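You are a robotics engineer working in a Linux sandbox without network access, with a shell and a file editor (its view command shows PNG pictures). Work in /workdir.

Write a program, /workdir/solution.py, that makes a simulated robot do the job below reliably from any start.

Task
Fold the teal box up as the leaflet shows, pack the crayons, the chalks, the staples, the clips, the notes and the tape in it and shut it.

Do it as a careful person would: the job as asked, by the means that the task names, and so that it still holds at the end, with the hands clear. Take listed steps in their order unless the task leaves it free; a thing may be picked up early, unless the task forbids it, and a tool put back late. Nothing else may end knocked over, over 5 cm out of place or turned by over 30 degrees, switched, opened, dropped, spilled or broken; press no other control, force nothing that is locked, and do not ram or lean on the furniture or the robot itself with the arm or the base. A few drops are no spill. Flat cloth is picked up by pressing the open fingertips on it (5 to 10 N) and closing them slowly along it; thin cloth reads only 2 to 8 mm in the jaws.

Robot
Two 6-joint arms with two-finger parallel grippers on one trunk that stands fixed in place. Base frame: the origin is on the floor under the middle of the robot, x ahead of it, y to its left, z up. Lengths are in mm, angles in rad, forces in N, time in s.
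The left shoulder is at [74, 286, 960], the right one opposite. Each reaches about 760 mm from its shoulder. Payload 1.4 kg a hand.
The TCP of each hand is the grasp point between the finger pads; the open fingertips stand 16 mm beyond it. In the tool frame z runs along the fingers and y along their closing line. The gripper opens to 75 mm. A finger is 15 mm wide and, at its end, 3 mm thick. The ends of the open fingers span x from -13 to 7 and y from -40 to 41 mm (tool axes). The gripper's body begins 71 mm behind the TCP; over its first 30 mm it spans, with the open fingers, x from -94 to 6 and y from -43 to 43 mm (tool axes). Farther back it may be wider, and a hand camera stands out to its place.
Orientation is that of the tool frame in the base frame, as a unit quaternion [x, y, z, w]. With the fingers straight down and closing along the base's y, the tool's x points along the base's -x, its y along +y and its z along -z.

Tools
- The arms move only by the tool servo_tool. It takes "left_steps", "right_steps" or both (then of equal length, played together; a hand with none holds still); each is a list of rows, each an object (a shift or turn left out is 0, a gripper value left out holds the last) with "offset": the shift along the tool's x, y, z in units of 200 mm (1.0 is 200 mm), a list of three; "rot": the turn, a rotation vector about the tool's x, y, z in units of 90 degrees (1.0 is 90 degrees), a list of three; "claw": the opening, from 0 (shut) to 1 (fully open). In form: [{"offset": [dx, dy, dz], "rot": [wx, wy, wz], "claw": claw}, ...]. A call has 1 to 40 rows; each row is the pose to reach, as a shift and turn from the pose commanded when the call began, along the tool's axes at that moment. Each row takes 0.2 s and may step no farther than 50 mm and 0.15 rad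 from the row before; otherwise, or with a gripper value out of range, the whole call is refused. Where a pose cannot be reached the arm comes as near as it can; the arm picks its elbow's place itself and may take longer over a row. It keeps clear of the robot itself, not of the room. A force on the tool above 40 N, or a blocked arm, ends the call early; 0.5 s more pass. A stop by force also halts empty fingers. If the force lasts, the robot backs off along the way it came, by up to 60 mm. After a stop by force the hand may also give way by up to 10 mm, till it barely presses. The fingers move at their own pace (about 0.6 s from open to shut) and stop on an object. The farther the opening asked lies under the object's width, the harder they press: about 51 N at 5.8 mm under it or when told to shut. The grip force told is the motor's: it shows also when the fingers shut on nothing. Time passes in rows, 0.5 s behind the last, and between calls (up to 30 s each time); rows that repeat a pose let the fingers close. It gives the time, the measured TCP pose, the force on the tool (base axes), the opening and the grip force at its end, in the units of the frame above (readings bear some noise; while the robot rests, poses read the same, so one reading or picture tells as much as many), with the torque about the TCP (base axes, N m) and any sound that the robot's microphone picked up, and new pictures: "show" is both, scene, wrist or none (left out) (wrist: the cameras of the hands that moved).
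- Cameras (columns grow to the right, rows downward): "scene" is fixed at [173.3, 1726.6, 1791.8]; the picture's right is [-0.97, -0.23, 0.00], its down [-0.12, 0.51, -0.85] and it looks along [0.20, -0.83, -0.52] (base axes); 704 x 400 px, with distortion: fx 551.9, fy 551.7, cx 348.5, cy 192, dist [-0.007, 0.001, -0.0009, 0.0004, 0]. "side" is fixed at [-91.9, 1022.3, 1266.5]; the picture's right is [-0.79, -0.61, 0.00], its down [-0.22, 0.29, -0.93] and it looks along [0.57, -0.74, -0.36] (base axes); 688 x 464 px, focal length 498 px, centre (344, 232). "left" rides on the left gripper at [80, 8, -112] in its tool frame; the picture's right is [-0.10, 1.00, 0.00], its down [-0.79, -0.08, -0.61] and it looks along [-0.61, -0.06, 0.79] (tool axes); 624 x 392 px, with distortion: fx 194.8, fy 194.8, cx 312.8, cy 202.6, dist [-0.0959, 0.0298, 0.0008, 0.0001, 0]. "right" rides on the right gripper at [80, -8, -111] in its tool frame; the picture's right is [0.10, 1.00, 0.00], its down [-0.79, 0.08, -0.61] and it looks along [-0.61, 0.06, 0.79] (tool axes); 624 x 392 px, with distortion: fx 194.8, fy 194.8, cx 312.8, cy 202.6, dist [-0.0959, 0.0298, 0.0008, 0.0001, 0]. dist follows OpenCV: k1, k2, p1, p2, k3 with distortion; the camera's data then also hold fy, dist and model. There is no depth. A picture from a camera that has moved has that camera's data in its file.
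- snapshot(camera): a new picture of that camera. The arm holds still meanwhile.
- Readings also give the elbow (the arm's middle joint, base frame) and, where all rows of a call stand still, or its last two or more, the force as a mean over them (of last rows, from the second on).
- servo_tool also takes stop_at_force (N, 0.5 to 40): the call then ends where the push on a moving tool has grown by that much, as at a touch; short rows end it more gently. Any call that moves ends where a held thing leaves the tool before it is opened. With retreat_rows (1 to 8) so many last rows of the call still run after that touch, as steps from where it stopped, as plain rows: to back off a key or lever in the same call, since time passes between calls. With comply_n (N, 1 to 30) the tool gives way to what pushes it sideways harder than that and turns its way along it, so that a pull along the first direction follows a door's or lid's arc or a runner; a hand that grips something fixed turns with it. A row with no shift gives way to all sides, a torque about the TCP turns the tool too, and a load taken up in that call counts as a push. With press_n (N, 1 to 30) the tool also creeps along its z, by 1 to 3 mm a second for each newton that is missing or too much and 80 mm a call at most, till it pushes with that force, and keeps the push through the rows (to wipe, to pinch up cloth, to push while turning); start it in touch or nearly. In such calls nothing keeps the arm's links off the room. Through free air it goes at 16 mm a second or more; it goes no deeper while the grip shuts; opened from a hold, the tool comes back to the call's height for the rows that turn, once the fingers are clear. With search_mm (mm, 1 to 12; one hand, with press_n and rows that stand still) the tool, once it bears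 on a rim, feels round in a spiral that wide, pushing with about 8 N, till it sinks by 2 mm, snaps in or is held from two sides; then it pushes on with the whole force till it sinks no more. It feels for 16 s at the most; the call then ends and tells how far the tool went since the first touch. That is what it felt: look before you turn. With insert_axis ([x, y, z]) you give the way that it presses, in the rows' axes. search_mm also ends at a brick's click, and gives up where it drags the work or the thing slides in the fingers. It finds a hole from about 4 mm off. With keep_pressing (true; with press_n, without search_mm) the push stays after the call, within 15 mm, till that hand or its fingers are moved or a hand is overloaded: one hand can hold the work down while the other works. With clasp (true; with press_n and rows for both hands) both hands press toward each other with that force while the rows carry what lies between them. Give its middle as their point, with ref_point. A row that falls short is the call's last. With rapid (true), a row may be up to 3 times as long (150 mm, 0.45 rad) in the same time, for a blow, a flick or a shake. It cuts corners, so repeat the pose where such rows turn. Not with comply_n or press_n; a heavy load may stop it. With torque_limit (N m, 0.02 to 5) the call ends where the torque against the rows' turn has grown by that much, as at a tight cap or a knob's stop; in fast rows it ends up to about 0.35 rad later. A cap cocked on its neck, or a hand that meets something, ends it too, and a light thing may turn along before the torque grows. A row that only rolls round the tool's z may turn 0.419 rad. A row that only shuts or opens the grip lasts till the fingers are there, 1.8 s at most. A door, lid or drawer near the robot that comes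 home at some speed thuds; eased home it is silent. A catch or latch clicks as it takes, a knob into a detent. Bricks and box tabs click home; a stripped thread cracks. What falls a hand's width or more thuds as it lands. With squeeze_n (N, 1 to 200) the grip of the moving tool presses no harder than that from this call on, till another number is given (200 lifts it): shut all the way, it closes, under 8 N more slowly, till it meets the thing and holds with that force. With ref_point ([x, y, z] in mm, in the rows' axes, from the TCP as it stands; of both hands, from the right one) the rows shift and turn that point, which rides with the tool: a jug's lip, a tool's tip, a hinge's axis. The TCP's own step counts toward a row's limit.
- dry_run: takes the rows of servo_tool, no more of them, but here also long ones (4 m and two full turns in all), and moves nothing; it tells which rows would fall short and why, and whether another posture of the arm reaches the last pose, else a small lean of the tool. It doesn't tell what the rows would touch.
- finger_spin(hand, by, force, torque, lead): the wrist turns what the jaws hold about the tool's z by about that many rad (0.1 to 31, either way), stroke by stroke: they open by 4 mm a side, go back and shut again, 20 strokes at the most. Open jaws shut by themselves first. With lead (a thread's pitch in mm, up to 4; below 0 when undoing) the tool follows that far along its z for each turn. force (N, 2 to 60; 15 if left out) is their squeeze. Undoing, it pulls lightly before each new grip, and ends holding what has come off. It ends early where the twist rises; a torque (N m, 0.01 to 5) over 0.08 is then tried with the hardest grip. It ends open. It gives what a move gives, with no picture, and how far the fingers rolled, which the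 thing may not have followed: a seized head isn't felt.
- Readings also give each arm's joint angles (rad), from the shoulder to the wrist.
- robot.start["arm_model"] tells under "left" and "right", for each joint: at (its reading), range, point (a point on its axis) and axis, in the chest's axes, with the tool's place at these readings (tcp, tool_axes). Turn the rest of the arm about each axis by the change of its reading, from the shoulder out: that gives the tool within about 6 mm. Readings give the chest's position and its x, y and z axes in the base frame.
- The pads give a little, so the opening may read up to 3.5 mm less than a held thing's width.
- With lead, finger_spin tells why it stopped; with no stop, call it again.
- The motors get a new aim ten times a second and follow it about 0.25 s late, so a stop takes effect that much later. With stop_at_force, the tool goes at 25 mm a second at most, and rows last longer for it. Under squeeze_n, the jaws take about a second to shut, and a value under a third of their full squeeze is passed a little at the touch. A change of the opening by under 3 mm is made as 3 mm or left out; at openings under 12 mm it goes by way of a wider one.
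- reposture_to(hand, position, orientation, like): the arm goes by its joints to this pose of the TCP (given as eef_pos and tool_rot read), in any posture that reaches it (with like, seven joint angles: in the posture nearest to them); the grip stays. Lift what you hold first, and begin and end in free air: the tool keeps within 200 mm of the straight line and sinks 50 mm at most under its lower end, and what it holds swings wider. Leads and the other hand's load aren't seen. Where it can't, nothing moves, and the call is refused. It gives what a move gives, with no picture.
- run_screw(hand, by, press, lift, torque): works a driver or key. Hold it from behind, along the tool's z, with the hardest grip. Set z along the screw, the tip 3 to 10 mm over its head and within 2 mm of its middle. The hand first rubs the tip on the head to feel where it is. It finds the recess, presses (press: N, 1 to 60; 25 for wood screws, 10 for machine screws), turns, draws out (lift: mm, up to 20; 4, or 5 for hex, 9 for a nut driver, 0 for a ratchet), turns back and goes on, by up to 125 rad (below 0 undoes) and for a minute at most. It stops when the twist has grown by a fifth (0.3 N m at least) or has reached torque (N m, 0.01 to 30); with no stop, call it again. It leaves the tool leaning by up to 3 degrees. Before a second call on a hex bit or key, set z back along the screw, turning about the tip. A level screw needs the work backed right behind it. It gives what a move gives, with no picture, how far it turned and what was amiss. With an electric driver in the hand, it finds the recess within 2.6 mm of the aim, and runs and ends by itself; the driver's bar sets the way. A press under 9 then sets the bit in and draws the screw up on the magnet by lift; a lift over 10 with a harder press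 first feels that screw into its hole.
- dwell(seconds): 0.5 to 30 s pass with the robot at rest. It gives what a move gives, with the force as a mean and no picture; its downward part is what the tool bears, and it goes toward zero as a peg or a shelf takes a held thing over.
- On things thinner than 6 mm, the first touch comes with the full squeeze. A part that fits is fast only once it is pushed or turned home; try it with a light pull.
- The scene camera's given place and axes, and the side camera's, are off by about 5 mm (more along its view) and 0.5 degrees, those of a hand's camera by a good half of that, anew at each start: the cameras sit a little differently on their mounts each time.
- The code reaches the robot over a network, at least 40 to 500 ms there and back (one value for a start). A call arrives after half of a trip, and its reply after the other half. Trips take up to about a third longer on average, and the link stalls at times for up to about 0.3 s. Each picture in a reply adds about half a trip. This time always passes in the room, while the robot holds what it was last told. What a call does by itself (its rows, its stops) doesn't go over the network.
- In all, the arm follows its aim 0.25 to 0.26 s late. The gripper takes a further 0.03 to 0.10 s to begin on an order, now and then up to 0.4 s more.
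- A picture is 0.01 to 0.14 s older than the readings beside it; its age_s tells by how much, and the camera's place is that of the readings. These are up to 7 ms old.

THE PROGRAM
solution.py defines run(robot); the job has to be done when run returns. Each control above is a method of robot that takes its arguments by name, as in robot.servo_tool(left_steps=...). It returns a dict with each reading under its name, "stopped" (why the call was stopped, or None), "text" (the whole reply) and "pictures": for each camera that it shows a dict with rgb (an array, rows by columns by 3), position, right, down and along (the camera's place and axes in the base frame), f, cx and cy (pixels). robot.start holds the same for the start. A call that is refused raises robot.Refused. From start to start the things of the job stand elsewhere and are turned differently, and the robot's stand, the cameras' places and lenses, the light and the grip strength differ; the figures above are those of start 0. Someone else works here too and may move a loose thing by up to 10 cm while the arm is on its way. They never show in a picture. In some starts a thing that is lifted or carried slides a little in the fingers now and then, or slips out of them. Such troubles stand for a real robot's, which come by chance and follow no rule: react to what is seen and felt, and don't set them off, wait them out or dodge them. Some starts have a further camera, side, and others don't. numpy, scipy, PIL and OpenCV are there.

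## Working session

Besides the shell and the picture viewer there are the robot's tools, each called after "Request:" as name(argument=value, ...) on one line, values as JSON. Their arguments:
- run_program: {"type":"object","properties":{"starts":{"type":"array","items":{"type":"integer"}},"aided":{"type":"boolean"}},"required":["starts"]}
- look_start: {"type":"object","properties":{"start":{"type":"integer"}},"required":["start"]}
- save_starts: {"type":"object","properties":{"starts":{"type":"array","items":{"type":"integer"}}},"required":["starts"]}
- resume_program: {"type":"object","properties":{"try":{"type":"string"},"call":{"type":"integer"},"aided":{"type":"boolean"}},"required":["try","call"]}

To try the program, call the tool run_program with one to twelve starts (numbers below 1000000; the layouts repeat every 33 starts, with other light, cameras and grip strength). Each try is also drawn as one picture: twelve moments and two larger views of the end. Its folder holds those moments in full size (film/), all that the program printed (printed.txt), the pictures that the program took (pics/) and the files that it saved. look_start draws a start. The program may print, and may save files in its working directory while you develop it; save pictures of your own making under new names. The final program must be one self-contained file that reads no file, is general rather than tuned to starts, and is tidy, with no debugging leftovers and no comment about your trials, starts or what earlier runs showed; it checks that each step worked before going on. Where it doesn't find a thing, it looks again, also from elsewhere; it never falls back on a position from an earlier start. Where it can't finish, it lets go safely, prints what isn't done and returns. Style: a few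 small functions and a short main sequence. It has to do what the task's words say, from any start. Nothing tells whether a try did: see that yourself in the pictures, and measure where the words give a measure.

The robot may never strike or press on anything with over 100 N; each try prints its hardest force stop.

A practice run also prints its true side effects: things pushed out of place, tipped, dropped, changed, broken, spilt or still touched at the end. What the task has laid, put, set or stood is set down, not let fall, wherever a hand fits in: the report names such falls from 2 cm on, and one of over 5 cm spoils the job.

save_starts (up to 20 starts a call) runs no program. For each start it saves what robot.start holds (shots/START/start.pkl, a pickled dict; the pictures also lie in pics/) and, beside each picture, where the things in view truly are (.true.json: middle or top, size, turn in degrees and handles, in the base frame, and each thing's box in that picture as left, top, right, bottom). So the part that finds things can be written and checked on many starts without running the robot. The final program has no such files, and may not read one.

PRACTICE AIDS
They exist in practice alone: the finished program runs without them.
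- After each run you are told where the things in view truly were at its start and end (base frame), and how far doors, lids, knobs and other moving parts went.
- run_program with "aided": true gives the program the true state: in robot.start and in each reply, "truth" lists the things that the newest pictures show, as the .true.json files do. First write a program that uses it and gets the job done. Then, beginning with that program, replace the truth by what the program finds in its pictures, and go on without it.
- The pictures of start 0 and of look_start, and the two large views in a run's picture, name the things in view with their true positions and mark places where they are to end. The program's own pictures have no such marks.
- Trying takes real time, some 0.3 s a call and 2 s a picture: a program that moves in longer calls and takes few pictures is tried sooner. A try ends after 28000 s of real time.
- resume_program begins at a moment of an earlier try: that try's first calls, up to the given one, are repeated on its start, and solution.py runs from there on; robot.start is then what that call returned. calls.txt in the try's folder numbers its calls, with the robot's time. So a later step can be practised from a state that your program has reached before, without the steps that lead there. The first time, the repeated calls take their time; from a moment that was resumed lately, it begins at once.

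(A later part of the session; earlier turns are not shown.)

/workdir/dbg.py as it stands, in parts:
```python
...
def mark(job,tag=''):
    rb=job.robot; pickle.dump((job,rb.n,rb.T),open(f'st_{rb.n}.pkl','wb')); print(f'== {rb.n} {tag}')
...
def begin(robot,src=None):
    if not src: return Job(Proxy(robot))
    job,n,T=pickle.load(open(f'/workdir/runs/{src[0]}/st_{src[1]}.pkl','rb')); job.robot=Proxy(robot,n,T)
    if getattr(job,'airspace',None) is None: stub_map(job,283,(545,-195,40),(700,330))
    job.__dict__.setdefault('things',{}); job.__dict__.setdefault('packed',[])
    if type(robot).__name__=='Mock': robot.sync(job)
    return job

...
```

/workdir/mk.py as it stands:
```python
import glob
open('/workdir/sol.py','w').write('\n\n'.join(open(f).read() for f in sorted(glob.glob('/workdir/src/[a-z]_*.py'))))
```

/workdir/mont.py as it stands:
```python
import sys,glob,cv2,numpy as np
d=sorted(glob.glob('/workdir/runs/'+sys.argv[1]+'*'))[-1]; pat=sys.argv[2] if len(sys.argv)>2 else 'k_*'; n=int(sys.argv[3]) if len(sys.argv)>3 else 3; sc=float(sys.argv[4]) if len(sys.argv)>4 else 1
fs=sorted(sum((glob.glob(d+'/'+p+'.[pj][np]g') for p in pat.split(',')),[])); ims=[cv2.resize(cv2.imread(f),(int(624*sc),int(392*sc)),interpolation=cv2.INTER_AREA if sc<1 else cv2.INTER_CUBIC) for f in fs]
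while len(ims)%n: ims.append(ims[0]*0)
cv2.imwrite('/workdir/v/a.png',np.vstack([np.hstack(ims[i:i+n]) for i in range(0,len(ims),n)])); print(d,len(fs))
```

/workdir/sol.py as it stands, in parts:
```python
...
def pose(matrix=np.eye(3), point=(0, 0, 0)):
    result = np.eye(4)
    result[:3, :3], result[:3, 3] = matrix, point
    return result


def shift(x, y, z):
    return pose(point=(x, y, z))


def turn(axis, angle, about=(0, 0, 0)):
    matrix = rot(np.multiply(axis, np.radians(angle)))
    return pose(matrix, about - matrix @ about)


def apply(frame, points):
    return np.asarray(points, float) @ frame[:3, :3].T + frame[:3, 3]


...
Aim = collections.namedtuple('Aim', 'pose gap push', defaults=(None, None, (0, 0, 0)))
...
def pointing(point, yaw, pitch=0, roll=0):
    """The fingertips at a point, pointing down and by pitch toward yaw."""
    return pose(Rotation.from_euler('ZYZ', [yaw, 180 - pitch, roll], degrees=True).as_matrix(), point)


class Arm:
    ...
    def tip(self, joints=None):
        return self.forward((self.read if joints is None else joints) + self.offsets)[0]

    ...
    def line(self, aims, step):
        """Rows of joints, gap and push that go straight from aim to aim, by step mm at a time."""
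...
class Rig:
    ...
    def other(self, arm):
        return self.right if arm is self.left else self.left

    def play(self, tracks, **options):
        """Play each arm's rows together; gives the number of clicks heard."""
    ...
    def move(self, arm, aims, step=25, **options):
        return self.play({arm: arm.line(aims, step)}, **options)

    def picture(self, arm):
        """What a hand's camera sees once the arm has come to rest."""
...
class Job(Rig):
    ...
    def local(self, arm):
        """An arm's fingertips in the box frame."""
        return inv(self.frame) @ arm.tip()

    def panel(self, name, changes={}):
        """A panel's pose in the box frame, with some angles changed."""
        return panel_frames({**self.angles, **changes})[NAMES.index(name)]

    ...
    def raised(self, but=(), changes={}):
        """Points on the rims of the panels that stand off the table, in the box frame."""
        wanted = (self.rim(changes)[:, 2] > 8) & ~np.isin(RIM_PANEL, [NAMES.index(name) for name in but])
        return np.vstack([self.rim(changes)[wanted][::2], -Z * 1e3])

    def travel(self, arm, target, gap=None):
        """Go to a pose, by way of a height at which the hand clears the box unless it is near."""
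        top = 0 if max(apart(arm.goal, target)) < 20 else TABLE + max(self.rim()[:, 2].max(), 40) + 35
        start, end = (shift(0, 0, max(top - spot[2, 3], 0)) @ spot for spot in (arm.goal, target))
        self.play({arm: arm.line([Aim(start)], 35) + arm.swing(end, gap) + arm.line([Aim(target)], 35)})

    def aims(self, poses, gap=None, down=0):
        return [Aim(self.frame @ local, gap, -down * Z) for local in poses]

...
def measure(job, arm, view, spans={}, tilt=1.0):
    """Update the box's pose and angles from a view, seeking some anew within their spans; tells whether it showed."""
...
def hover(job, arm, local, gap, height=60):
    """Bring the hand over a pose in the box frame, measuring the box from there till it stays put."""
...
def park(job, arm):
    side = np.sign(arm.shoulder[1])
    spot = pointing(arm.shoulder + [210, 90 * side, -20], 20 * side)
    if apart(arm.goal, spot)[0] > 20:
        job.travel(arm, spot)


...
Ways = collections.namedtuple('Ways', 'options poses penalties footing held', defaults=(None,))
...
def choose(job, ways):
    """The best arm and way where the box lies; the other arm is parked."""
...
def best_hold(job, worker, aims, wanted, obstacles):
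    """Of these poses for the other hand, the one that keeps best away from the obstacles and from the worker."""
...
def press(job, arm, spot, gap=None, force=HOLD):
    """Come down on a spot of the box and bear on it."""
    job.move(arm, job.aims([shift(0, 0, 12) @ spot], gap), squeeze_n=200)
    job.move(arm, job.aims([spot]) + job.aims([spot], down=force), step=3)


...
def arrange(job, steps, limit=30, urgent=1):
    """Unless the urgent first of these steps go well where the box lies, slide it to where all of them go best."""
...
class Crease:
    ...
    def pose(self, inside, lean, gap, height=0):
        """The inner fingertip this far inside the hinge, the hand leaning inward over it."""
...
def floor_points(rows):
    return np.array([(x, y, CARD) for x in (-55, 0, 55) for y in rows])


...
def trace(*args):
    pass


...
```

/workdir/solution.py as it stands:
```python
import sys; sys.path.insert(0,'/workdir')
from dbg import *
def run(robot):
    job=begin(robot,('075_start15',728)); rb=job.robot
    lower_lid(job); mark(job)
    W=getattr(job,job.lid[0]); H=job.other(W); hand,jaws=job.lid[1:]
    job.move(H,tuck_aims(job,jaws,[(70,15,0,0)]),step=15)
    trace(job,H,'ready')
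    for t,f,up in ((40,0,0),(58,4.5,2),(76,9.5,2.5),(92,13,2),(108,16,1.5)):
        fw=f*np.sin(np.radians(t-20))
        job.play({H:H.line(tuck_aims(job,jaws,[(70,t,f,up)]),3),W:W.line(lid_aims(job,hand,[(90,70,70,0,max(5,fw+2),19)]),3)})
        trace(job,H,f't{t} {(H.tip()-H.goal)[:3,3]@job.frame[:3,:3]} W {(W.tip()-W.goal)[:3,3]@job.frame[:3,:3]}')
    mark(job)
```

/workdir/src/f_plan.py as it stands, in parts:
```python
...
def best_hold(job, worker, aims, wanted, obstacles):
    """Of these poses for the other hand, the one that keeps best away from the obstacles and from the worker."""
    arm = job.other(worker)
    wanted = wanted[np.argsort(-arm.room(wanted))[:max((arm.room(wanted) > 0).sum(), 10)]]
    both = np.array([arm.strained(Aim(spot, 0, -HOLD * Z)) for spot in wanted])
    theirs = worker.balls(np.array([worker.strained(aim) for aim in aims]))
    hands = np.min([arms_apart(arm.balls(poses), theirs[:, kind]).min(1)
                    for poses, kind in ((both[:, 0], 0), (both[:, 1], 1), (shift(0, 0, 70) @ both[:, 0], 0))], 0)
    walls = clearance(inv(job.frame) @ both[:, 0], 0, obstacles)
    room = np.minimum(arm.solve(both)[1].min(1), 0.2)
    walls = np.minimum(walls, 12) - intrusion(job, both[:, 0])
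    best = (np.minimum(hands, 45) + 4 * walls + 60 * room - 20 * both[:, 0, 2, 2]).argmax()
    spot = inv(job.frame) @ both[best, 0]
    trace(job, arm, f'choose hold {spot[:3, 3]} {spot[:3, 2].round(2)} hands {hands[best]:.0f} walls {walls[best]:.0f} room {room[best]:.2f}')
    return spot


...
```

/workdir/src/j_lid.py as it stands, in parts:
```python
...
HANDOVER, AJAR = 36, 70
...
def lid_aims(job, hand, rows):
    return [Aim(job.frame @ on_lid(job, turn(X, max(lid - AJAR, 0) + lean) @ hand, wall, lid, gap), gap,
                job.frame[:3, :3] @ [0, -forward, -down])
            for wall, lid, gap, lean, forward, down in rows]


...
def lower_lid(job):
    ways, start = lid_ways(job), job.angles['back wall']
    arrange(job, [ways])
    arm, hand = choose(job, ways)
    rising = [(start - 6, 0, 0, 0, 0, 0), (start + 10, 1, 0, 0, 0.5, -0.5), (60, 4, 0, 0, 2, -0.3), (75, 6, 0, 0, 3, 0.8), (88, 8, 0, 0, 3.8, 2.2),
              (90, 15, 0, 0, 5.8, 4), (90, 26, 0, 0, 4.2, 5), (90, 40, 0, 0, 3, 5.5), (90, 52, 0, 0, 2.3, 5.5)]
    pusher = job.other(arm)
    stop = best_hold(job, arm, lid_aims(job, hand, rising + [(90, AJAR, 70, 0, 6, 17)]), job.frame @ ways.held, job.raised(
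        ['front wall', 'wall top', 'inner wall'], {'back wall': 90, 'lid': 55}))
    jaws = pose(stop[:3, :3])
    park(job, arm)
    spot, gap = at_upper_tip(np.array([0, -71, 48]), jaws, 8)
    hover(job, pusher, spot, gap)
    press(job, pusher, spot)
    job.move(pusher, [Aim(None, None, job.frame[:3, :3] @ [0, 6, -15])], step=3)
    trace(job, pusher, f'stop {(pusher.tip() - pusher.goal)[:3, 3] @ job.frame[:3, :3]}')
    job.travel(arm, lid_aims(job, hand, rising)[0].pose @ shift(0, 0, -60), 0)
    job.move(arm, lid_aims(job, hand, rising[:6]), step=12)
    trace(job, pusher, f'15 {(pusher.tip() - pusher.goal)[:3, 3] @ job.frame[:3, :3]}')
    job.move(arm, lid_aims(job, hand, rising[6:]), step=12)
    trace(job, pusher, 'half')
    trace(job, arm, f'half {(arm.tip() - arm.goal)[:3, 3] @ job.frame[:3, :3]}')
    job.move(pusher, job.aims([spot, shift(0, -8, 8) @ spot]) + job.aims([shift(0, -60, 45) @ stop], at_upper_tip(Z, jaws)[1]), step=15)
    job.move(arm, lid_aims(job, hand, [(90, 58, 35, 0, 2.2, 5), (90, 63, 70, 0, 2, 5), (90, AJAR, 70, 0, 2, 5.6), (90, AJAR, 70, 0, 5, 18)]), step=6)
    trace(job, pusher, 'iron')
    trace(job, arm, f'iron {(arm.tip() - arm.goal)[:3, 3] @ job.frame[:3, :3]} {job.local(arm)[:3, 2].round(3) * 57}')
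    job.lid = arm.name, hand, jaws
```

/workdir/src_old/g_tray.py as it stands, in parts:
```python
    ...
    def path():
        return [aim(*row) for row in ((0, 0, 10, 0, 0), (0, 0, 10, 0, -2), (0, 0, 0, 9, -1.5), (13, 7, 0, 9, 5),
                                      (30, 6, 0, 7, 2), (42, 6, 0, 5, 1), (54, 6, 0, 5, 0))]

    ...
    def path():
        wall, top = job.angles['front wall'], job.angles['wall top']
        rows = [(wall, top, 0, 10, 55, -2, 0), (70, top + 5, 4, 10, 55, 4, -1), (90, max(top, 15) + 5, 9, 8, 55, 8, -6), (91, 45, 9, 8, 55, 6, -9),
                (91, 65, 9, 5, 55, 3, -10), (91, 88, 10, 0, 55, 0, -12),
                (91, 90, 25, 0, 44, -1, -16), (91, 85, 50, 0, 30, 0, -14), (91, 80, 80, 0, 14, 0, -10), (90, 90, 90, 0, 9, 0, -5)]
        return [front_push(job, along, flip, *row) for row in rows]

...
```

View /workdir/runs/077_start15/film.png

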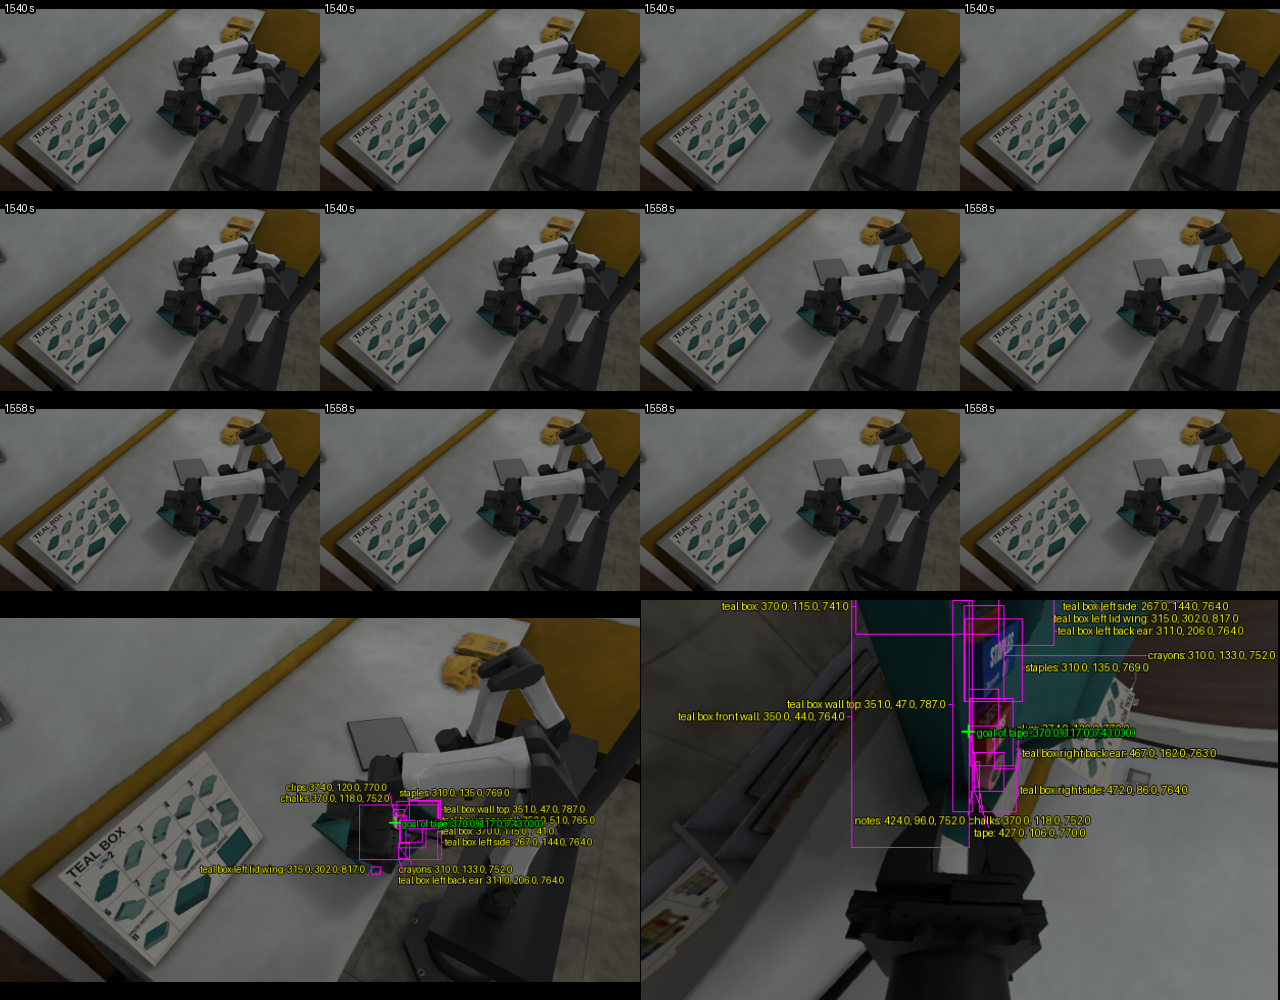

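```bash
cd /workdir && sed -i 's/    room = np.minimum(arm.solve(both)\[1\].min(1), 0.2)/    room = arm.room(both).min(1)/; s/ + 4 \* walls + 60 \* room - 20/ + 4 * walls - strain(room) - 20/' src/f_plan.py && grep -n "strain(room) - 20" src/f_plan.py && python3 mk.py && python3 mock.py 15 2>&1 | head -3
```

```text
82:    best = (np.minimum(hands, 45) + 4 * walls - strain(room) - 20 * both[:, 0, 2, 2]).argmax()
   left choose 15
   right choose hold [  1.24 -69.02  37.75] [-0.15  0.85 -0.5 ] hands 68 walls 12 room 0.38
734 stop [  0.32 -30.22 -57.01] r [   1.03 -105.22  -16.05] F [0. 0. 0.] o 16.25186798740442 
```

Request:
resume_program(try="075_start15", call=728, aided=true)

```text
start 15: the program ran to its end; ended at 1592 s after 31 calls; force stops 0; side effects: pack back is still touched; pack lid is still touched; pack notes was dropped, not set down; notes was let fall 13 cm into its place; picture: runs/078_start15/film.png
truly, at the start (base frame, mm): teal box middle [409.0, 184.0, 741.0], turned -99.0 degrees; crayons middle [448.0, -168.0, 761.0], turned 40.0 degrees; teal box inside top [410.0, 183.0, 743.0], turned -99.0 degrees; chalks middle [532.0, -97.0, 761.0], turned 40.0 degrees; staples middle [504.0, -235.0, 760.0], turned 40.0 degrees; clips middle [589.0, -165.0, 761.0], turned 40.0 degrees; notes middle [561.0, -303.0, 761.0], turned 40.0 degrees; tape middle [645.0, -232.0, 761.0], turned 40.0 degrees; teal box right front ear middle [290.0, 73.0, 741.0], turned to -0.0 degrees (shut 90.0, open 0.0); teal box right side middle [387.0, 56.0, 741.0], turned to 0.0 degrees (shut 90.0, open 0.0); teal box front wall middle [313.0, 200.0, 741.0], turned to -0.0 degrees (shut 90.0, open 0.0); teal box wall top middle [288.0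, 204.0, 741.0], turned to -0.0 degrees (shut 90.0, open 0.0); teal box inner wall middle [263.0, 208.0, 741.0], turned to -0.0 degrees (shut 90.0, open 0.0); teal box right back ear middle [482.0, 41.0, 741.0], turned to 0.0 degrees (shut 90.0, open 0.0); teal box back wall middle [504.0, 168.0, 741.0], turned to -0.0 degrees (shut 90.0, open 0.0); teal box left front ear middle [332.0, 327.0, 741.0], turned to -0.0 degrees (shut 90.0, open 0.0)
truly, at the end (base frame, mm): staples middle [302.0, 117.0, 769.0], turned 74.0 degrees; clips middle [365.0, 102.0, 770.0], turned 74.0 degrees; teal box wall top middle [341.0, 28.0, 787.0], turned to 86.3 degrees (shut 90.0, open 0.0); teal box lid flap middle [339.0, 20.0, 789.0], turned to 4.9 degrees (shut 90.0, open 0.0); teal box back wall middle [381.0, 169.0, 764.0], turned to 86.9 degrees (shut 90.0, open 0.0); teal box lid middle [363.0, 104.0, 788.0], turned to 91.5 degrees (shut 90.0, open 0.0); teal box inner wall middle [342.0, 32.0, 765.0], turned to 92.8 degrees (shut 90.0, open 0.0); teal box front wall middle [340.0, 25.0, 764.0], turned to 89.4 degrees (shut 90.0, open 0.0); teal box left back ear middle [302.0, 187.0, 764.0], turned to 89.3 degrees (shut 90.0, open 0.0); teal box left lid wing middle [263.0, 129.0, 771.0], turned to 87.6 degrees (shut 90.0, open 0.0); teal box left side middle [258.0, 126.0, 764.0], turned to 89.6 degrees (shut 90.0, open 0.0); order board middle [547.0, -200.0, 746.0], turned 40.0 degrees
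truly, parts that move: teal box right front ear turns from 90 (shut) to 0 (open) degrees: -0 at the start, -0 to -0 on the way, -0 at the end; teal box right side turns from 90 (shut) to 0 (open) degrees: 0 at the start, 0 to 91.2 on the way, 91.2 at the end; teal box front wall turns from 90 (shut) to 0 (open) degrees: -0 at the start, -0 to 90.6 on the way, 89.4 at the end; teal box wall top turns from 90 (shut) to 0 (open) degrees: -0 at the start, -0 to 86.3 on the way, 86.3 at the end; teal box inner wall turns from 90 (shut) to 0 (open) degrees: -0 at the start, -0 to 92.9 on the way, 92.8 at the end; teal box right back ear turns from 90 (shut) to 0 (open) degrees: 0 at the start, 0 to 90.1 on the way, 90 at the end; teal box back wall turns from 90 (shut) to 0 (open) degrees: -0 at the start, -0 to 90.6 on the way, 86.9 at the end; teal box left front ear turns from 90 (shut) to 0 (open) degrees: -0 at the start, -0 to -0 on the way, -0 at the end
   left choose 15
   right choose hold [  1.2 -69.   37.8] [-0.1  0.8 -0.5] hands 68 walls 12 room 0.38
732 seer ok 0.83/0.07 d[0.1 0.1 0.5] fw:90 wt:90 iw:90 bw:32 tuck:42 rs:90 rfe:90 rbe:92 rw:96 ls:90 lfe:90 lbe:91 lw:89 | wt:86 fw:89 iw:93 rs:91 ls:90 llw:87 lf:42 rbe:88 box 369,113,741 -16 t0
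737 stop [-0.9  0.6 -3.6] r [ -0.2 -74.4  37.3] F [-1.  -7.3 15.3] o 17.1 wt:86 fw:91 iw:93 rs:91 ls:90 llw:87 rbe:88 lbe:88 box 369,113,741 -16 t0
740 15 [-0.8  1.  -3.7] r [ -0.1 -74.   37.3] F [-2.3 -6.1 14.4] o 17.1 wt:86 lid:20 fw:91 iw:93 lf:41 llw:87 rlw:94 bw:91 box 369,114,741 -16 t0
742 half r [ -0.1 -74.   37.3] F [-0.8 -5.7 14.2] o 17.1 wt:86 lid:57 fw:91 iw:93 lf:41 bw:91 llw:87 rlw:94 box 369,114,741 -16 t0
743 half [-1.7 -3.  -6.6] l [-1.7  5.2 94.2] F [0.6 1.9 3.1] o 0.0 wt:86 lid:58 fw:91 iw:93 lf:41 bw:91 llw:87 rlw:94 lbe:90 box 369,114,741 -16 t0
746 iron r [   0.6 -130.1   81.3] F [ 1.6  1.5 -2.2] o 28.2 bw:91 lid:86 lf:36 wt:86 fw:89 lbe:90 iw:93 llw:88 ls:90 rlw:94 box 361,89,741 -18 t0
747 iron [ -6.1  -9.4 -21.9] [ -1.4 -20.7 -53.1] l [-6.1 17.9 43. ] F [0.8 0.1 6.3] o 70.1 bw:91 lid:86 lf:36 wt:86 fw:89 lbe:90 iw:93 llw:88 ls:90 rlw:94 box 361,89,741 -18 t0
== 747 
749 ready r [  0.8 -91.3  83.4] F [-1.7 -1.6  0.1] o 28.2 bw:91 wt:86 lid:86 lf:36 fw:89 iw:93 lbe:90 llw:88 ls:90 rlw:94 box 361,89,741 -18 t0
751 t40 [ 0.1 -0.  -1. ] W [ -5.8  -9.3 -22.4] r [  1.4 -88.8  72.4] F [-0.7 -1.7  1.4] o 28.2 wt:86 lf:34 bw:91 lid:86 iw:93 fw:89 lbe:90 llw:88 ls:90 rlw:94 box 361,89,741 -18 t0
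753 t58 [ 1.  -0.1  1.9] W [ -5.8  -8.1 -22.9] r [  2.2 -85.1  67.7] F [-0.6 -5.   4.4] o 27.9 wt:86 lf:23 bw:89 lid:88 iw:93 fw:89 lbe:90 llw:88 ls:90 rlw:94 box 360,89,741 -18 t0
755 t76 [2.  0.6 5.9] W [ -6.2 -11.2 -23.1] r [  3.2 -78.6  65.6] F [ -2.  -10.3   7.7] o 27.9 wt:86 lf:9 bw:87 lid:91 iw:93 fw:90 lbe:89 llw:88 ls:90 rlw:94 box 361,90,741 -18 t0
757 t92 [ 3.3 -3.1  9.5] W [ -6.1 -11.4 -22.5] r [  4.5 -75.7  65.5] F [ -2.  -17.9   6.6] o 28.2 wt:86 lf:5 bw:87 lid:92 iw:93 fw:90 lbe:89 llw:88 ls:90 rlw:94 box 361,92,741 -17 t0
759 t108 [ 2.7 -3.7 12.3] W [ -8.6  -9.6 -23.1] r [  4.  -69.   66.7] F [ -0.1 -22.    5.6] o 28.8 wt:86 lf:5 bw:87 lid:92 iw:93 fw:89 lbe:89 llw:88 ls:90 rlw:94 box 361,96,741 -16 t0
== 759
```

```bash
cd /workdir && python3 - <<'E'
s=open('src/j_lid.py').read()
s=s.replace("""(60, 4, 0, 0, 2, -0.3), (75, 6, 0, 0, 3, 0.8), (88, 8, 0, 0, 3.8, 2.2),
              (90, 15, 0, 0, 5.8, 4), (90, 26, 0, 0, 4.2, 5), (90, 40, 0, 0, 3, 5.5), (90, 52, 0, 0, 2.3, 5.5)]""","""(60, 4, 35, 0, 2, -0.3), (75, 6, 70, 0, 3, 0.5), (88, 8, 70, 0, 3.6, 1.5),
              (90, 15, 70, 0, 5, 2.5), (90, 26, 70, 0, 3.8, 3), (90, 40, 70, 0, 2.8, 3.4), (90, 55, 70, 0, 1.6, 3.6)]""")
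s=s.replace("""    job.move(arm, lid_aims(job, hand, [(90, 58, 35, 0, 2.2, 5), (90, 63, 70, 0, 2, 5), (90, AJAR, 70, 0, 2, 5.6), (90, AJAR, 70, 0, 5, 18)]), step=6)
""","""    trace(job, pusher, 'gone')
    job.move(arm, lid_aims(job, hand, [(90, AJAR, 70, 0, 0.8, 5)]), step=6)
    trace(job, pusher, f'70 {(arm.tip() - arm.goal)[:3, 3] @ job.frame[:3, :3]}')
    job.move(arm, lid_aims(job, hand, [(90, AJAR, 70, 0, 2.5, 18)]), step=6)
""")
open('src/j_lid.py','w').write(s)
E
sed -i 's/max(5,fw+2)/max(2.5,fw+2)/' solution.py; python3 mk.py && python3 mock.py 15 2>&1 | head -3
```

```text
   left choose 15
   right choose hold [  1.24 -69.02  37.75] [-0.15  0.85 -0.5 ] hands 81 walls 12 room 0.38
734 stop [  0.32 -30.22 -57.01] r [   1.03 -105.22  -16.05] F [0. 0. 0.] o 16.25186798740442 
```

Request:
resume_program(try="075_start15", call=728, aided=true)

```text
start 15: the program ran to its end; ended at 1592 s after 34 calls; force stops 0; side effects: pack lid is still touched; pack notes was dropped, not set down; notes was let fall 13 cm into its place; picture: runs/079_start15/film.png
truly, at the start (base frame, mm): teal box middle [409.0, 184.0, 741.0], turned -99.0 degrees; crayons middle [448.0, -168.0, 761.0], turned 40.0 degrees; teal box inside top [410.0, 183.0, 743.0], turned -99.0 degrees; chalks middle [532.0, -97.0, 761.0], turned 40.0 degrees; staples middle [504.0, -235.0, 760.0], turned 40.0 degrees; clips middle [589.0, -165.0, 761.0], turned 40.0 degrees; notes middle [561.0, -303.0, 761.0], turned 40.0 degrees; tape middle [645.0, -232.0, 761.0], turned 40.0 degrees; teal box right front ear middle [290.0, 73.0, 741.0], turned to -0.0 degrees (shut 90.0, open 0.0); teal box right side middle [387.0, 56.0, 741.0], turned to 0.0 degrees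 (shut 90.0, open 0.0); teal box front wall middle [313.0, 200.0, 741.0], turned to -0.0 degrees (shut 90.0, open 0.0); teal box wall top middle [288.0, 204.0, 741.0], turned to -0.0 degrees (shut 90.0, open 0.0); teal box inner wall middle [263.0, 208.0, 741.0], turned to -0.0 degrees (shut 90.0, open 0.0); teal box right back ear middle [482.0, 41.0, 741.0], turned to 0.0 degrees (shut 90.0, open 0.0); teal box back wall middle [504.0, 168.0, 741.0], turned to -0.0 degrees (shut 90.0, open 0.0); teal box left front ear middle [332.0, 327.0, 741.0], turned to -0.0 degrees (shut 90.0, open 0.0)
truly, at the end (base frame, mm): staples middle [309.0, 133.0, 769.0], turned 75.0 degrees; clips middle [372.0, 116.0, 770.0], turned 74.0 degrees; teal box wall top middle [349.0, 44.0, 787.0], turned to 86.1 degrees (shut 90.0, open 0.0); teal box lid flap middle [347.0, 36.0, 786.0], turned to 37.9 degrees (shut 90.0, open 0.0); teal box lid middle [370.0, 117.0, 791.0], turned to 85.8 degrees (shut 90.0, open 0.0); teal box inner wall middle [350.0, 47.0, 765.0], turned to 93.0 degrees (shut 90.0, open 0.0); teal box front wall middle [348.0, 41.0, 764.0], turned to 89.4 degrees (shut 90.0, open 0.0); teal box back wall middle [388.0, 183.0, 764.0], turned to 90.1 degrees (shut 90.0, open 0.0); teal box left back ear middle [309.0, 202.0, 764.0], turned to 89.6 degrees (shut 90.0, open 0.0); teal box left lid wing middle [270.0, 141.0, 775.0], turned to 87.5 degrees (shut 90.0, open 0.0); teal box left side middle [266.0, 141.0, 764.0], turned to 89.6 degrees (shut 90.0, open 0.0); order board middle [547.0, -200.0, 746.0], turned 40.0 degrees
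truly, parts that move: teal box right front ear turns from 90 (shut) to 0 (open) degrees: -0 at the start, -0 to -0 on the way, -0 at the end; teal box right side turns from 90 (shut) to 0 (open) degrees: 0 at the start, 0 to 91.2 on the way, 91.2 at the end; teal box front wall turns from 90 (shut) to 0 (open) degrees: -0 at the start, -0 to 90.7 on the way, 89.4 at the end; teal box wall top turns from 90 (shut) to 0 (open) degrees: -0 at the start, -0 to 86.3 on the way, 86.1 at the end; teal box inner wall turns from 90 (shut) to 0 (open) degrees: -0 at the start, -0 to 93 on the way, 93 at the end; teal box right back ear turns from 90 (shut) to 0 (open) degrees: 0 at the start, 0 to 90.1 on the way, 90.1 at the end; teal box back wall turns from 90 (shut) to 0 (open) degrees: -0 at the start, -0 to 91 on the way, 90.1 at the end; teal box left front ear turns from 90 (shut) to 0 (open) degrees: -0 at the start, -0 to -0 on the way, -0 at the end
1  0.8 -0.5] hands 81 walls 12 room 0.38
732 seer ok 0.81/0.05 d[-0.8  0.4 -0.4] fw:90 wt:90 iw:90 bw:33 tuck:42 rs:90 rfe:90 rbe:92 rw:96 ls:90 lfe:90 lbe:91 lw:89 | wt:86 fw:89 iw:93 rs:91 ls:90 llw:87 lf:42 rbe:88 box 369,113,741 -16 t0
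737 stop [-0.2  0.8 -2.5] r [  0.5 -74.2  38.5] F [-1.  -7.9 15.6] o 17.1 wt:86 fw:91 iw:93 rs:91 ls:90 llw:87 rbe:88 lbe:88 box 369,114,741 -16 t0
740 15 [-0.5  1.6 -2.3] r [  0.2 -73.4  38.7] F [-2.  -6.3 14.7] o 17.1 wt:86 fw:91 iw:93 lid:19 lf:43 bw:91 llw:87 rlw:94 box 369,114,741 -16 t0
742 half r [  0.2 -73.4  38.7] F [-0.6 -5.5 14.4] o 17.1 wt:86 fw:91 iw:93 lid:59 lf:43 bw:91 lbe:90 llw:87 box 369,114,741 -16 t0
743 half [-1.4 -1.6 -3.6] l [-1.4 36.7 81.5] F [1.  2.2 2.6] o 69.8 wt:86 fw:91 iw:93 lid:59 lf:43 bw:91 lbe:90 llw:87 rbe:90 rlw:94 box 369,114,741 -16 t0
745 gone r [   1.4 -129.7   81.5] F [-0.6  2.  -2.5] o 28.2 lid:60 bw:91 lf:43 wt:86 fw:89 iw:93 lbe:90 llw:87 rbe:90 box 369,114,741 -16 t0
747 70 [-1.1  2.9  2.9] r [   1.1 -129.9   81.3] F [ 0.7  1.2 -1.6] o 28.2 lid:70 bw:91 lf:43 wt:86 fw:89 lbe:90 iw:93 llw:87 rlw:94 box 369,114,741 -16 t0
749 iron r [   0.6 -130.3   80.9] F [ 0.8  0.3 -1.2] o 28.2 lid:77 bw:91 lf:43 wt:86 fw:89 lbe:90 iw:93 llw:87 rlw:94 ls:90 box 369,114,741 -16 t0
750 iron [-1.7  3.5 -0.9] [ -0.3 -17.8 -54.1] l [-1.7 30.9 64. ] F [ 2.1  0.4 20.7] o 69.4 lid:77 bw:91 lf:43 wt:86 fw:89 lbe:90 iw:93 llw:87 rlw:94 ls:90 box 369,114,741 -16 t0
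== 750 
752 ready r [  2.8 -90.6  84.6] F [ 0.2 -0.5  1.2] o 28.2 lid:78 lf:43 wt:86 bw:91 fw:89 iw:93 lbe:90 llw:88 rlw:94 ls:90 box 369,114,741 -16 t0
754 t40 [ 0.6 -0.7 -1.3] W [-1.7  3.9 -1. ] r [  1.8 -89.4  72.1] F [-0.9 -1.4  1.3] o 28.2 lf:43 lid:79 wt:86 fw:89 bw:91 iw:93 lbe:90 llw:88 rlw:94 ls:90 box 369,114,741 -16 t0
756 t58 [ 2.6  3.1 -2. ] W [-1.5  1.4 -0.7] r [  3.8 -82.   63.9] F [-1.6 -1.  -0.4] o 28.2 lf:42 wt:86 lid:85 fw:89 iw:93 bw:91 lbe:90 llw:88 rlw:94 ls:90 box 369,114,741 -16 t0
758 t76 [4.3 7.5 3.7] W [-1.2 -0.7 -0.5] r [  5.5 -71.7  63.4] F [-2.4 -6.3  2. ] o 28.2 lf:41 wt:86 lid:85 fw:89 iw:93 bw:91 lbe:91 llw:88 rlw:94 ls:90 box 369,114,741 -16 t0
760 t92 [4.2 3.2 7. ] W [-1.1 -1.9 -0.3] r [  5.4 -69.5  63.1] F [ -0.4 -17.    8.1] o 28.2 lf:48 wt:86 lid:84 fw:91 iw:93 bw:91 lbe:96 llw:88 rlw:94 ls:90 box 369,114,741 -16 t0
762 t108 [ 5.1  2.8 16.9] W [-1.3 -3.4 -0. ] r [  6.3 -62.6  71.2] F [ -2.7 -20.7   6.1] o 28.5 wt:86 lf:38 lid:86 iw:93 fw:89 bw:90 lbe:93 llw:88 rlw:94 ls:90 box 368,112,741 -16 t0
== 762
```

```bash
cd /workdir && python3 mont.py 079_start15 'k_743*,k_750*,k_747*,k_749*,k_752*,k_760*' 2 1
```

```text
/workdir/runs/079_start15 6
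```

View /workdir/v/a.png

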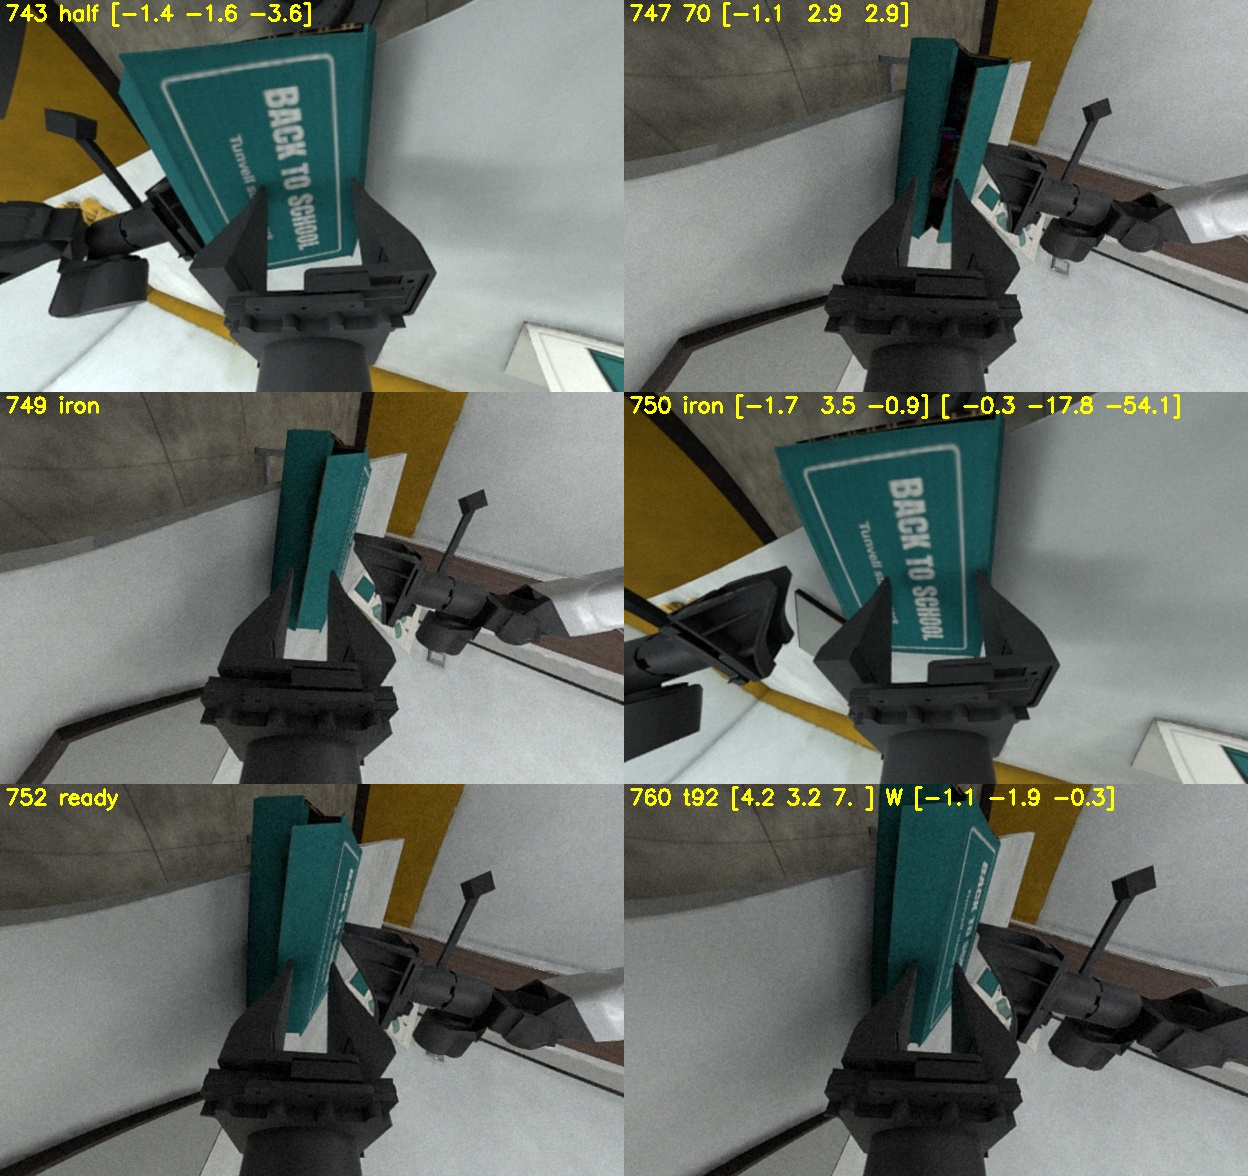

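```bash
cd /workdir && cat > src/j_lid.py <<'E'
# ---------------------------------------------------------------- the lid

AJAR = 60


def on_lid(job, hand, wall, lid, gap):
    """The pose in which the leading finger of a hand turned like this touches the lid's outer face at these angles."""
    frame = job.panel('lid', {'back wall': wall, 'lid': lid})
    along, normal = frame[:3, 1], frame[:3, 2]
    slope = max(np.arctan2(-hand[:3, 2] @ normal, -hand[:3, 2] @ along) + 0.2, 0)
    tip = apply(frame, [0, 253 - 52 * np.cos(slope), -52 * np.sin(slope)])
    return shift(*tip + hand[:3, 1] * np.sign(hand[1, 1]) * (gap / 2 + 3)) @ hand


def at_upper_tip(point, hand, behind=17):
    """The pose with the upper fingertip at a point, and the gap that leaves the lower one so far behind it."""
    up = hand[:3, 1] * np.sign(hand[2, 1])
    gap = behind / up[1]
    return shift(*point - up * gap / 2) @ hand, gap


def lid_ways(job):
    hands = [turn(Y, tilt) @ pointing((0, 0, 0), -90, 90 - AJAR, roll) for tilt in (-15, 0, 15) for roll in (-90, 90)]
    poses = np.array([[on_lid(job, hand, 25, 0, 0), on_lid(job, hand, 75, 6, 70), on_lid(job, hand, 90, AJAR, 70)] for hand in hands])
    pushers = [at_upper_tip(np.array([0, -62, 50]), pointing((0, 0, 0), 90 + yaw, 68, roll))[0]
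               for yaw in (-20, -10, 0, 10, 20) for roll in (-90, 90)]
    return Ways(hands, poses, 60 * abs(poses[:, 0, 0, 2]) ** 2, floor_points([-60, 50]), np.array(pushers))


def lid_aims(job, hand, rows):
    return [Aim(job.frame @ on_lid(job, hand, wall, lid, gap), gap, job.frame[:3, :3] @ [0, -forward, -down])
            for wall, lid, gap, forward, down in rows]


def front_aims(job, hand, rows, behind=17):
    spots = [at_upper_tip(np.array([0, y, z]), hand, behind) for y, z, _, _ in rows]
    return [Aim(job.frame @ spot, gap, job.frame[:3, :3] @ [0, back, -down]) for (spot, gap), (_, _, back, down) in zip(spots, rows)]


def lower_lid(job):
    ways, start = lid_ways(job), job.angles['back wall']
    arrange(job, [ways])
    arm, hand = choose(job, ways)
    rising = [(start - 6, 0, 0, 0, 0), (start + 10, 1, 0, 0.5, -0.5), (60, 4, 35, 2, -0.3), (75, 6, 70, 3, 0.5), (88, 8, 70, 3.6, 1.5),
              (90, 15, 70, 4.5, 2.5), (90, 26, 70, 3.4, 2.8), (90, 40, 70, 2.4, 3), (90, AJAR, 70, 1.6, 3.4), (90, AJAR, 70, 4.5, 11)]
    pusher = job.other(arm)
    stop = best_hold(job, arm, lid_aims(job, hand, rising), job.frame @ ways.held, job.raised(
        ['front wall', 'wall top', 'inner wall'], {'back wall': 90, 'lid': 55}))
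    jaws = pose(stop[:3, :3])
    park(job, arm)
    spot, gap = at_upper_tip(np.array([0, -71, 48]), turn(X, -10) @ jaws, 8)
    hover(job, pusher, spot, gap)
    press(job, pusher, spot)
    job.move(pusher, [Aim(None, None, job.frame[:3, :3] @ [0, 6, -15])], step=3)
    job.travel(arm, lid_aims(job, hand, rising)[0].pose @ shift(0, 0, -60), 0)
    job.move(arm, lid_aims(job, hand, rising[:-1]), step=12)
    trace(job, arm, f'half {(arm.tip() - arm.goal)[:3, 3] @ job.frame[:3, :3]}')
    job.move(arm, lid_aims(job, hand, rising[-1:]), step=6)
    trace(job, arm, f'iron {(arm.tip() - arm.goal)[:3, 3] @ job.frame[:3, :3]} {job.local(arm)[:3, 2].round(3) * 57}')
    job.move(pusher, job.aims([spot, shift(0, -8, 6) @ spot, shift(0, -40, 12) @ spot]) + front_aims(job, jaws, [(-115, 125, 0, 0)]), step=15)
    trace(job, pusher, 'gone')
    job.lid = arm.name, hand, jaws
E
cat > solution.py <<'E'
import sys; sys.path.insert(0,'/workdir')
from dbg import *
def run(robot):
    job=begin(robot,('075_start15',728)); rb=job.robot
    lower_lid(job); mark(job)
    W=getattr(job,job.lid[0]); H=job.other(W); hand,jaws=job.lid[1:]
    if type(robot).__name__!='Mock':
        job.angles.update({'back wall':90,'lid':60}); measure(job,H,job.picture(H),{'lid':(40,85)})
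    lid,rest=job.angles['lid'],job.angles['tuck']
    def at(t): return apply(job.panel('tuck',{'back wall':90,'lid':lid,'tuck':t}),[0,287,0])[1:]
    job.move(H,front_aims(job,jaws,[(*at(rest-25),0,0)]),step=15)
    trace(job,H,'ready')
    for row,fw in (((*at(rest),0,0.5),4.5),((*at(rest+15),2.5,2),5),((-68,80,8,3),8),((-64,74,12,2),11),((-58,73,17,1),13),((-58,58,17,4),13),((-58,50,16,6),13)):
        job.play({H:H.line(front_aims(job,jaws,[row]),3),W:W.line(lid_aims(job,hand,[(90,AJAR,70,fw,12)]),3)})
        trace(job,H,f'{np.round(row)} {(H.tip()-H.goal)[:3,3]@job.frame[:3,:3]} W {(W.tip()-W.goal)[:3,3]@job.frame[:3,:3]}')
    mark(job)
E
python3 mk.py && python3 mock.py 15 2>&1 | head -3
```

```text
   left choose 19
   right choose hold [  1.5  -70.54  28.69] [-0.16  0.91 -0.37] hands 101 walls 12 room 0.37
736 half [ 11.11 -10.01  -8.53] l [11.11 26.46 61.17] F [0. 0. 0.] o 70.0 
```

Request:
resume_program(try="075_start15", call=728, aided=true)

```text
start 15: the program ran to its end; ended at 1599 s after 33 calls; force stops 0; side effects: pack front is still touched; pack back is still touched; pack lid is still touched; pack notes was dropped, not set down; notes was let fall 13 cm into its place; picture: runs/080_start15/film.png
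truly, at the start (base frame, mm): teal box middle [409.0, 184.0, 741.0], turned -99.0 degrees; crayons middle [448.0, -168.0, 761.0], turned 40.0 degrees; teal box inside top [410.0, 183.0, 743.0], turned -99.0 degrees; chalks middle [532.0, -97.0, 761.0], turned 40.0 degrees; staples middle [504.0, -235.0, 760.0], turned 40.0 degrees; clips middle [589.0, -165.0, 761.0], turned 40.0 degrees; notes middle [561.0, -303.0, 761.0], turned 40.0 degrees; tape middle [645.0, -232.0, 761.0], turned 40.0 degrees; teal box right front ear middle [290.0, 73.0, 741.0], turned to -0.0 degrees (shut 90.0, open 0.0); teal box right side middle [387.0, 56.0, 741.0], turned to 0.0 degrees (shut 90.0, open 0.0); teal box front wall middle [313.0, 200.0, 741.0], turned to -0.0 degrees (shut 90.0, open 0.0); teal box wall top middle [288.0, 204.0, 741.0], turned to -0.0 degrees (shut 90.0, open 0.0); teal box inner wall middle [263.0, 208.0, 741.0], turned to -0.0 degrees (shut 90.0, open 0.0); teal box right back ear middle [482.0, 41.0, 741.0], turned to 0.0 degrees (shut 90.0, open 0.0); teal box back wall middle [504.0, 168.0, 741.0], turned to -0.0 degrees (shut 90.0, open 0.0); teal box left front ear middle [332.0, 327.0, 741.0], turned to -0.0 degrees (shut 90.0, open 0.0)
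truly, at the end (base frame, mm): teal box middle [368.0, 112.0, 741.0], turned -15.0 degrees; staples middle [308.0, 132.0, 769.0], turned 75.0 degrees; clips middle [372.0, 117.0, 770.0], turned 74.0 degrees; teal box lid flap middle [346.0, 33.0, 786.0], turned to 23.6 degrees (shut 90.0, open 0.0); teal box wall top middle [349.0, 44.0, 787.0], turned to 86.4 degrees (shut 90.0, open 0.0); teal box front wall middle [348.0, 41.0, 764.0], turned to 90.5 degrees (shut 90.0, open 0.0); teal box inner wall middle [350.0, 48.0, 765.0], turned to 92.6 degrees (shut 90.0, open 0.0); teal box lid middle [369.0, 116.0, 789.0], turned to 86.0 degrees (shut 90.0, open 0.0); teal box back wall middle [387.0, 183.0, 764.0], turned to 91.5 degrees (shut 90.0, open 0.0); teal box left back ear middle [303.0, 192.0, 764.0], turned to 114.3 degrees (shut 90.0, open 0.0); teal box left lid wing middle [269.0, 140.0, 773.0], turned to 87.5 degrees (shut 90.0, open 0.0); teal box left side middle [265.0, 140.0, 764.0], turned to 89.6 degrees (shut 90.0, open 0.0); order board middle [547.0, -200.0, 746.0], turned 40.0 degrees
truly, parts that move: teal box right front ear turns from 90 (shut) to 0 (open) degrees: -0 at the start, -0 to -0 on the way, -0 at the end; teal box right side turns from 90 (shut) to 0 (open) degrees: 0 at the start, 0 to 91.2 on the way, 91.2 at the end; teal box front wall turns from 90 (shut) to 0 (open) degrees: -0 at the start, -0 to 90.6 on the way, 90.5 at the end; teal box wall top turns from 90 (shut) to 0 (open) degrees: -0 at the start, -0 to 86.6 on the way, 86.4 at the end; teal box inner wall turns from 90 (shut) to 0 (open) degrees: -0 at the start, -0 to 92.9 on the way, 92.6 at the end; teal box right back ear turns from 90 (shut) to 0 (open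) degrees: 0 at the start, 0 to 93.6 on the way, 93.6 at the end; teal box back wall turns from 90 (shut) to 0 (open) degrees: -0 at the start, -0 to 91.5 on the way, 91.5 at the end; teal box left front ear turns from 90 (shut) to 0 (open) degrees: -0 at the start, -0 to -0 on the way, -0 at the end
   left choose 19
   right choose hold [  1.5 -70.5  28.7] [-0.2  0.9 -0.4] hands 101 walls 12 room 0.37
732 seer ok 0.80/0.05 d[-1.   0.5 -1.3] fw:90 wt:90 iw:90 bw:32 tuck:42 rs:90 rfe:90 rbe:92 rw:96 ls:90 lfe:90 lbe:91 lw:89 | wt:86 fw:89 iw:93 rs:91 ls:90 llw:87 lf:42 rbe:88 box 369,113,741 -16 t0
739 half [-1.   2.3  3.1] l [-1.  38.8 72.8] F [1.1 4.5 8.5] o 69.8 wt:86 fw:91 iw:92 lid:59 bw:91 lf:42 lbe:90 rbe:90 box 369,114,741 -16 t0
741 iron [-1.3  2.1  1.1] [ -0.5 -28.6 -49.3] l [-1.3 38.6 70.8] F [ 1.7  6.6 16.5] o 69.8 wt:86 fw:91 iw:92 lid:59 bw:91 lf:42 lbe:92 rbe:92 box 369,114,741 -16 t0
743 gone r [   1.  -124.7  102.9] F [ 0.1  0.5 -0.7] o 45.9 lid:59 bw:91 lf:42 wt:87 lbe:92 rbe:92 fw:89 iw:92 box 369,113,741 -16 t0
== 743 
745 seer BAD 0.66/0.45 d[ 0. -0.  0.] fw:90 wt:90 iw:90 bw:90 lid:60 tuck:41 rs:90 rfe:90 rbe:92 rw:96 ls:90 lfe:90 lbe:91 lw:88 | lid:59 bw:91 lf:42 wt:87 lbe:92 fw:89 rbe:92 iw:92 box 369,113,741 -16 t0
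747 ready r [  1.2 -84.5 101.2] F [-1.7 -2.2  1.2] o 45.9 lf:42 lid:59 bw:91 wt:87 fw:89 iw:92 lbe:92 rbe:92 box 368,112,741 -16 t0
749 [-75. 111.   0.   0.] [1.3 0.4 1.6] W [-1.6  0.2  1.4] r [  2.8 -83.5  90.9] F [-0.7 -1.7  2.3] o 45.9 lf:45 lid:59 wt:87 bw:91 fw:89 iw:92 lbe:92 rbe:92 box 368,111,741 -16 t0
751 [-73. 103.   2.   2.] [ 2.2  1.1 -0.4] W [-2.  -0.5  1. ] r [  3.7 -80.5  81.4] F [ 1.2 -2.7  2.5] o 46.2 lf:51 lid:63 wt:87 bw:91 fw:89 iw:92 lbe:92 rbe:92 box 368,111,741 -16 t0
753 [-68  80   8   3] [ 4.5  5.5 -2.9] W [-2.  -2.3  1. ] r [  6.  -71.   55.7] F [-0.7 -3.1  2.7] o 46.2 lf:43 wt:86 fw:89 iw:93 lid:78 bw:91 lbe:94 llw:88 rlw:94 ls:90 box 368,111,741 -16 t0
755 [-64  74  12   2] [ 4.2  3.3 -3.5] W [-1.5 -3.1  1.2] r [  5.7 -69.2  49.1] F [ -0.1 -10.5   2.3] o 46.2 lf:43 wt:86 fw:90 iw:93 lid:80 bw:91 lbe:103 llw:88 rlw:94 ls:90 box 368,111,741 -16 t0
757 [-58  73  17   1] [ 4.7 -0.7 -8.1] W [-1.6 -4.2  1.4] r [  6.2 -67.2  43.5] F [ -1.3 -18.2   2.4] o 46.5 lf:43 wt:86 fw:90 iw:93 lid:83 bw:91 lbe:112 llw:88 rlw:94 ls:90 box 368,111,741 -16 t0
759 [-58  58  17   4] [ 5.2 -0.3 -1.5] W [-2.4 -3.8  0.9] r [  6.7 -66.8  35.1] F [  0.8 -19.7   7.6] o 47.1 lf:30 wt:86 fw:90 iw:93 lid:86 bw:92 lbe:113 llw:88 rlw:94 ls:90 box 368,112,741 -16 t0
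761 [-58  50  16   6] [ 5.2 -0.5  4.5] W [-2.9 -3.5  0.8] r [  6.7 -67.   33.1] F [ -1.1 -22.2  12. ] o 47.4 lf:24 wt:86 fw:90 iw:93 lid:86 bw:92 lbe:114 llw:88 rlw:94 ls:90 box 368,112,741 -15 t0
== 761
```

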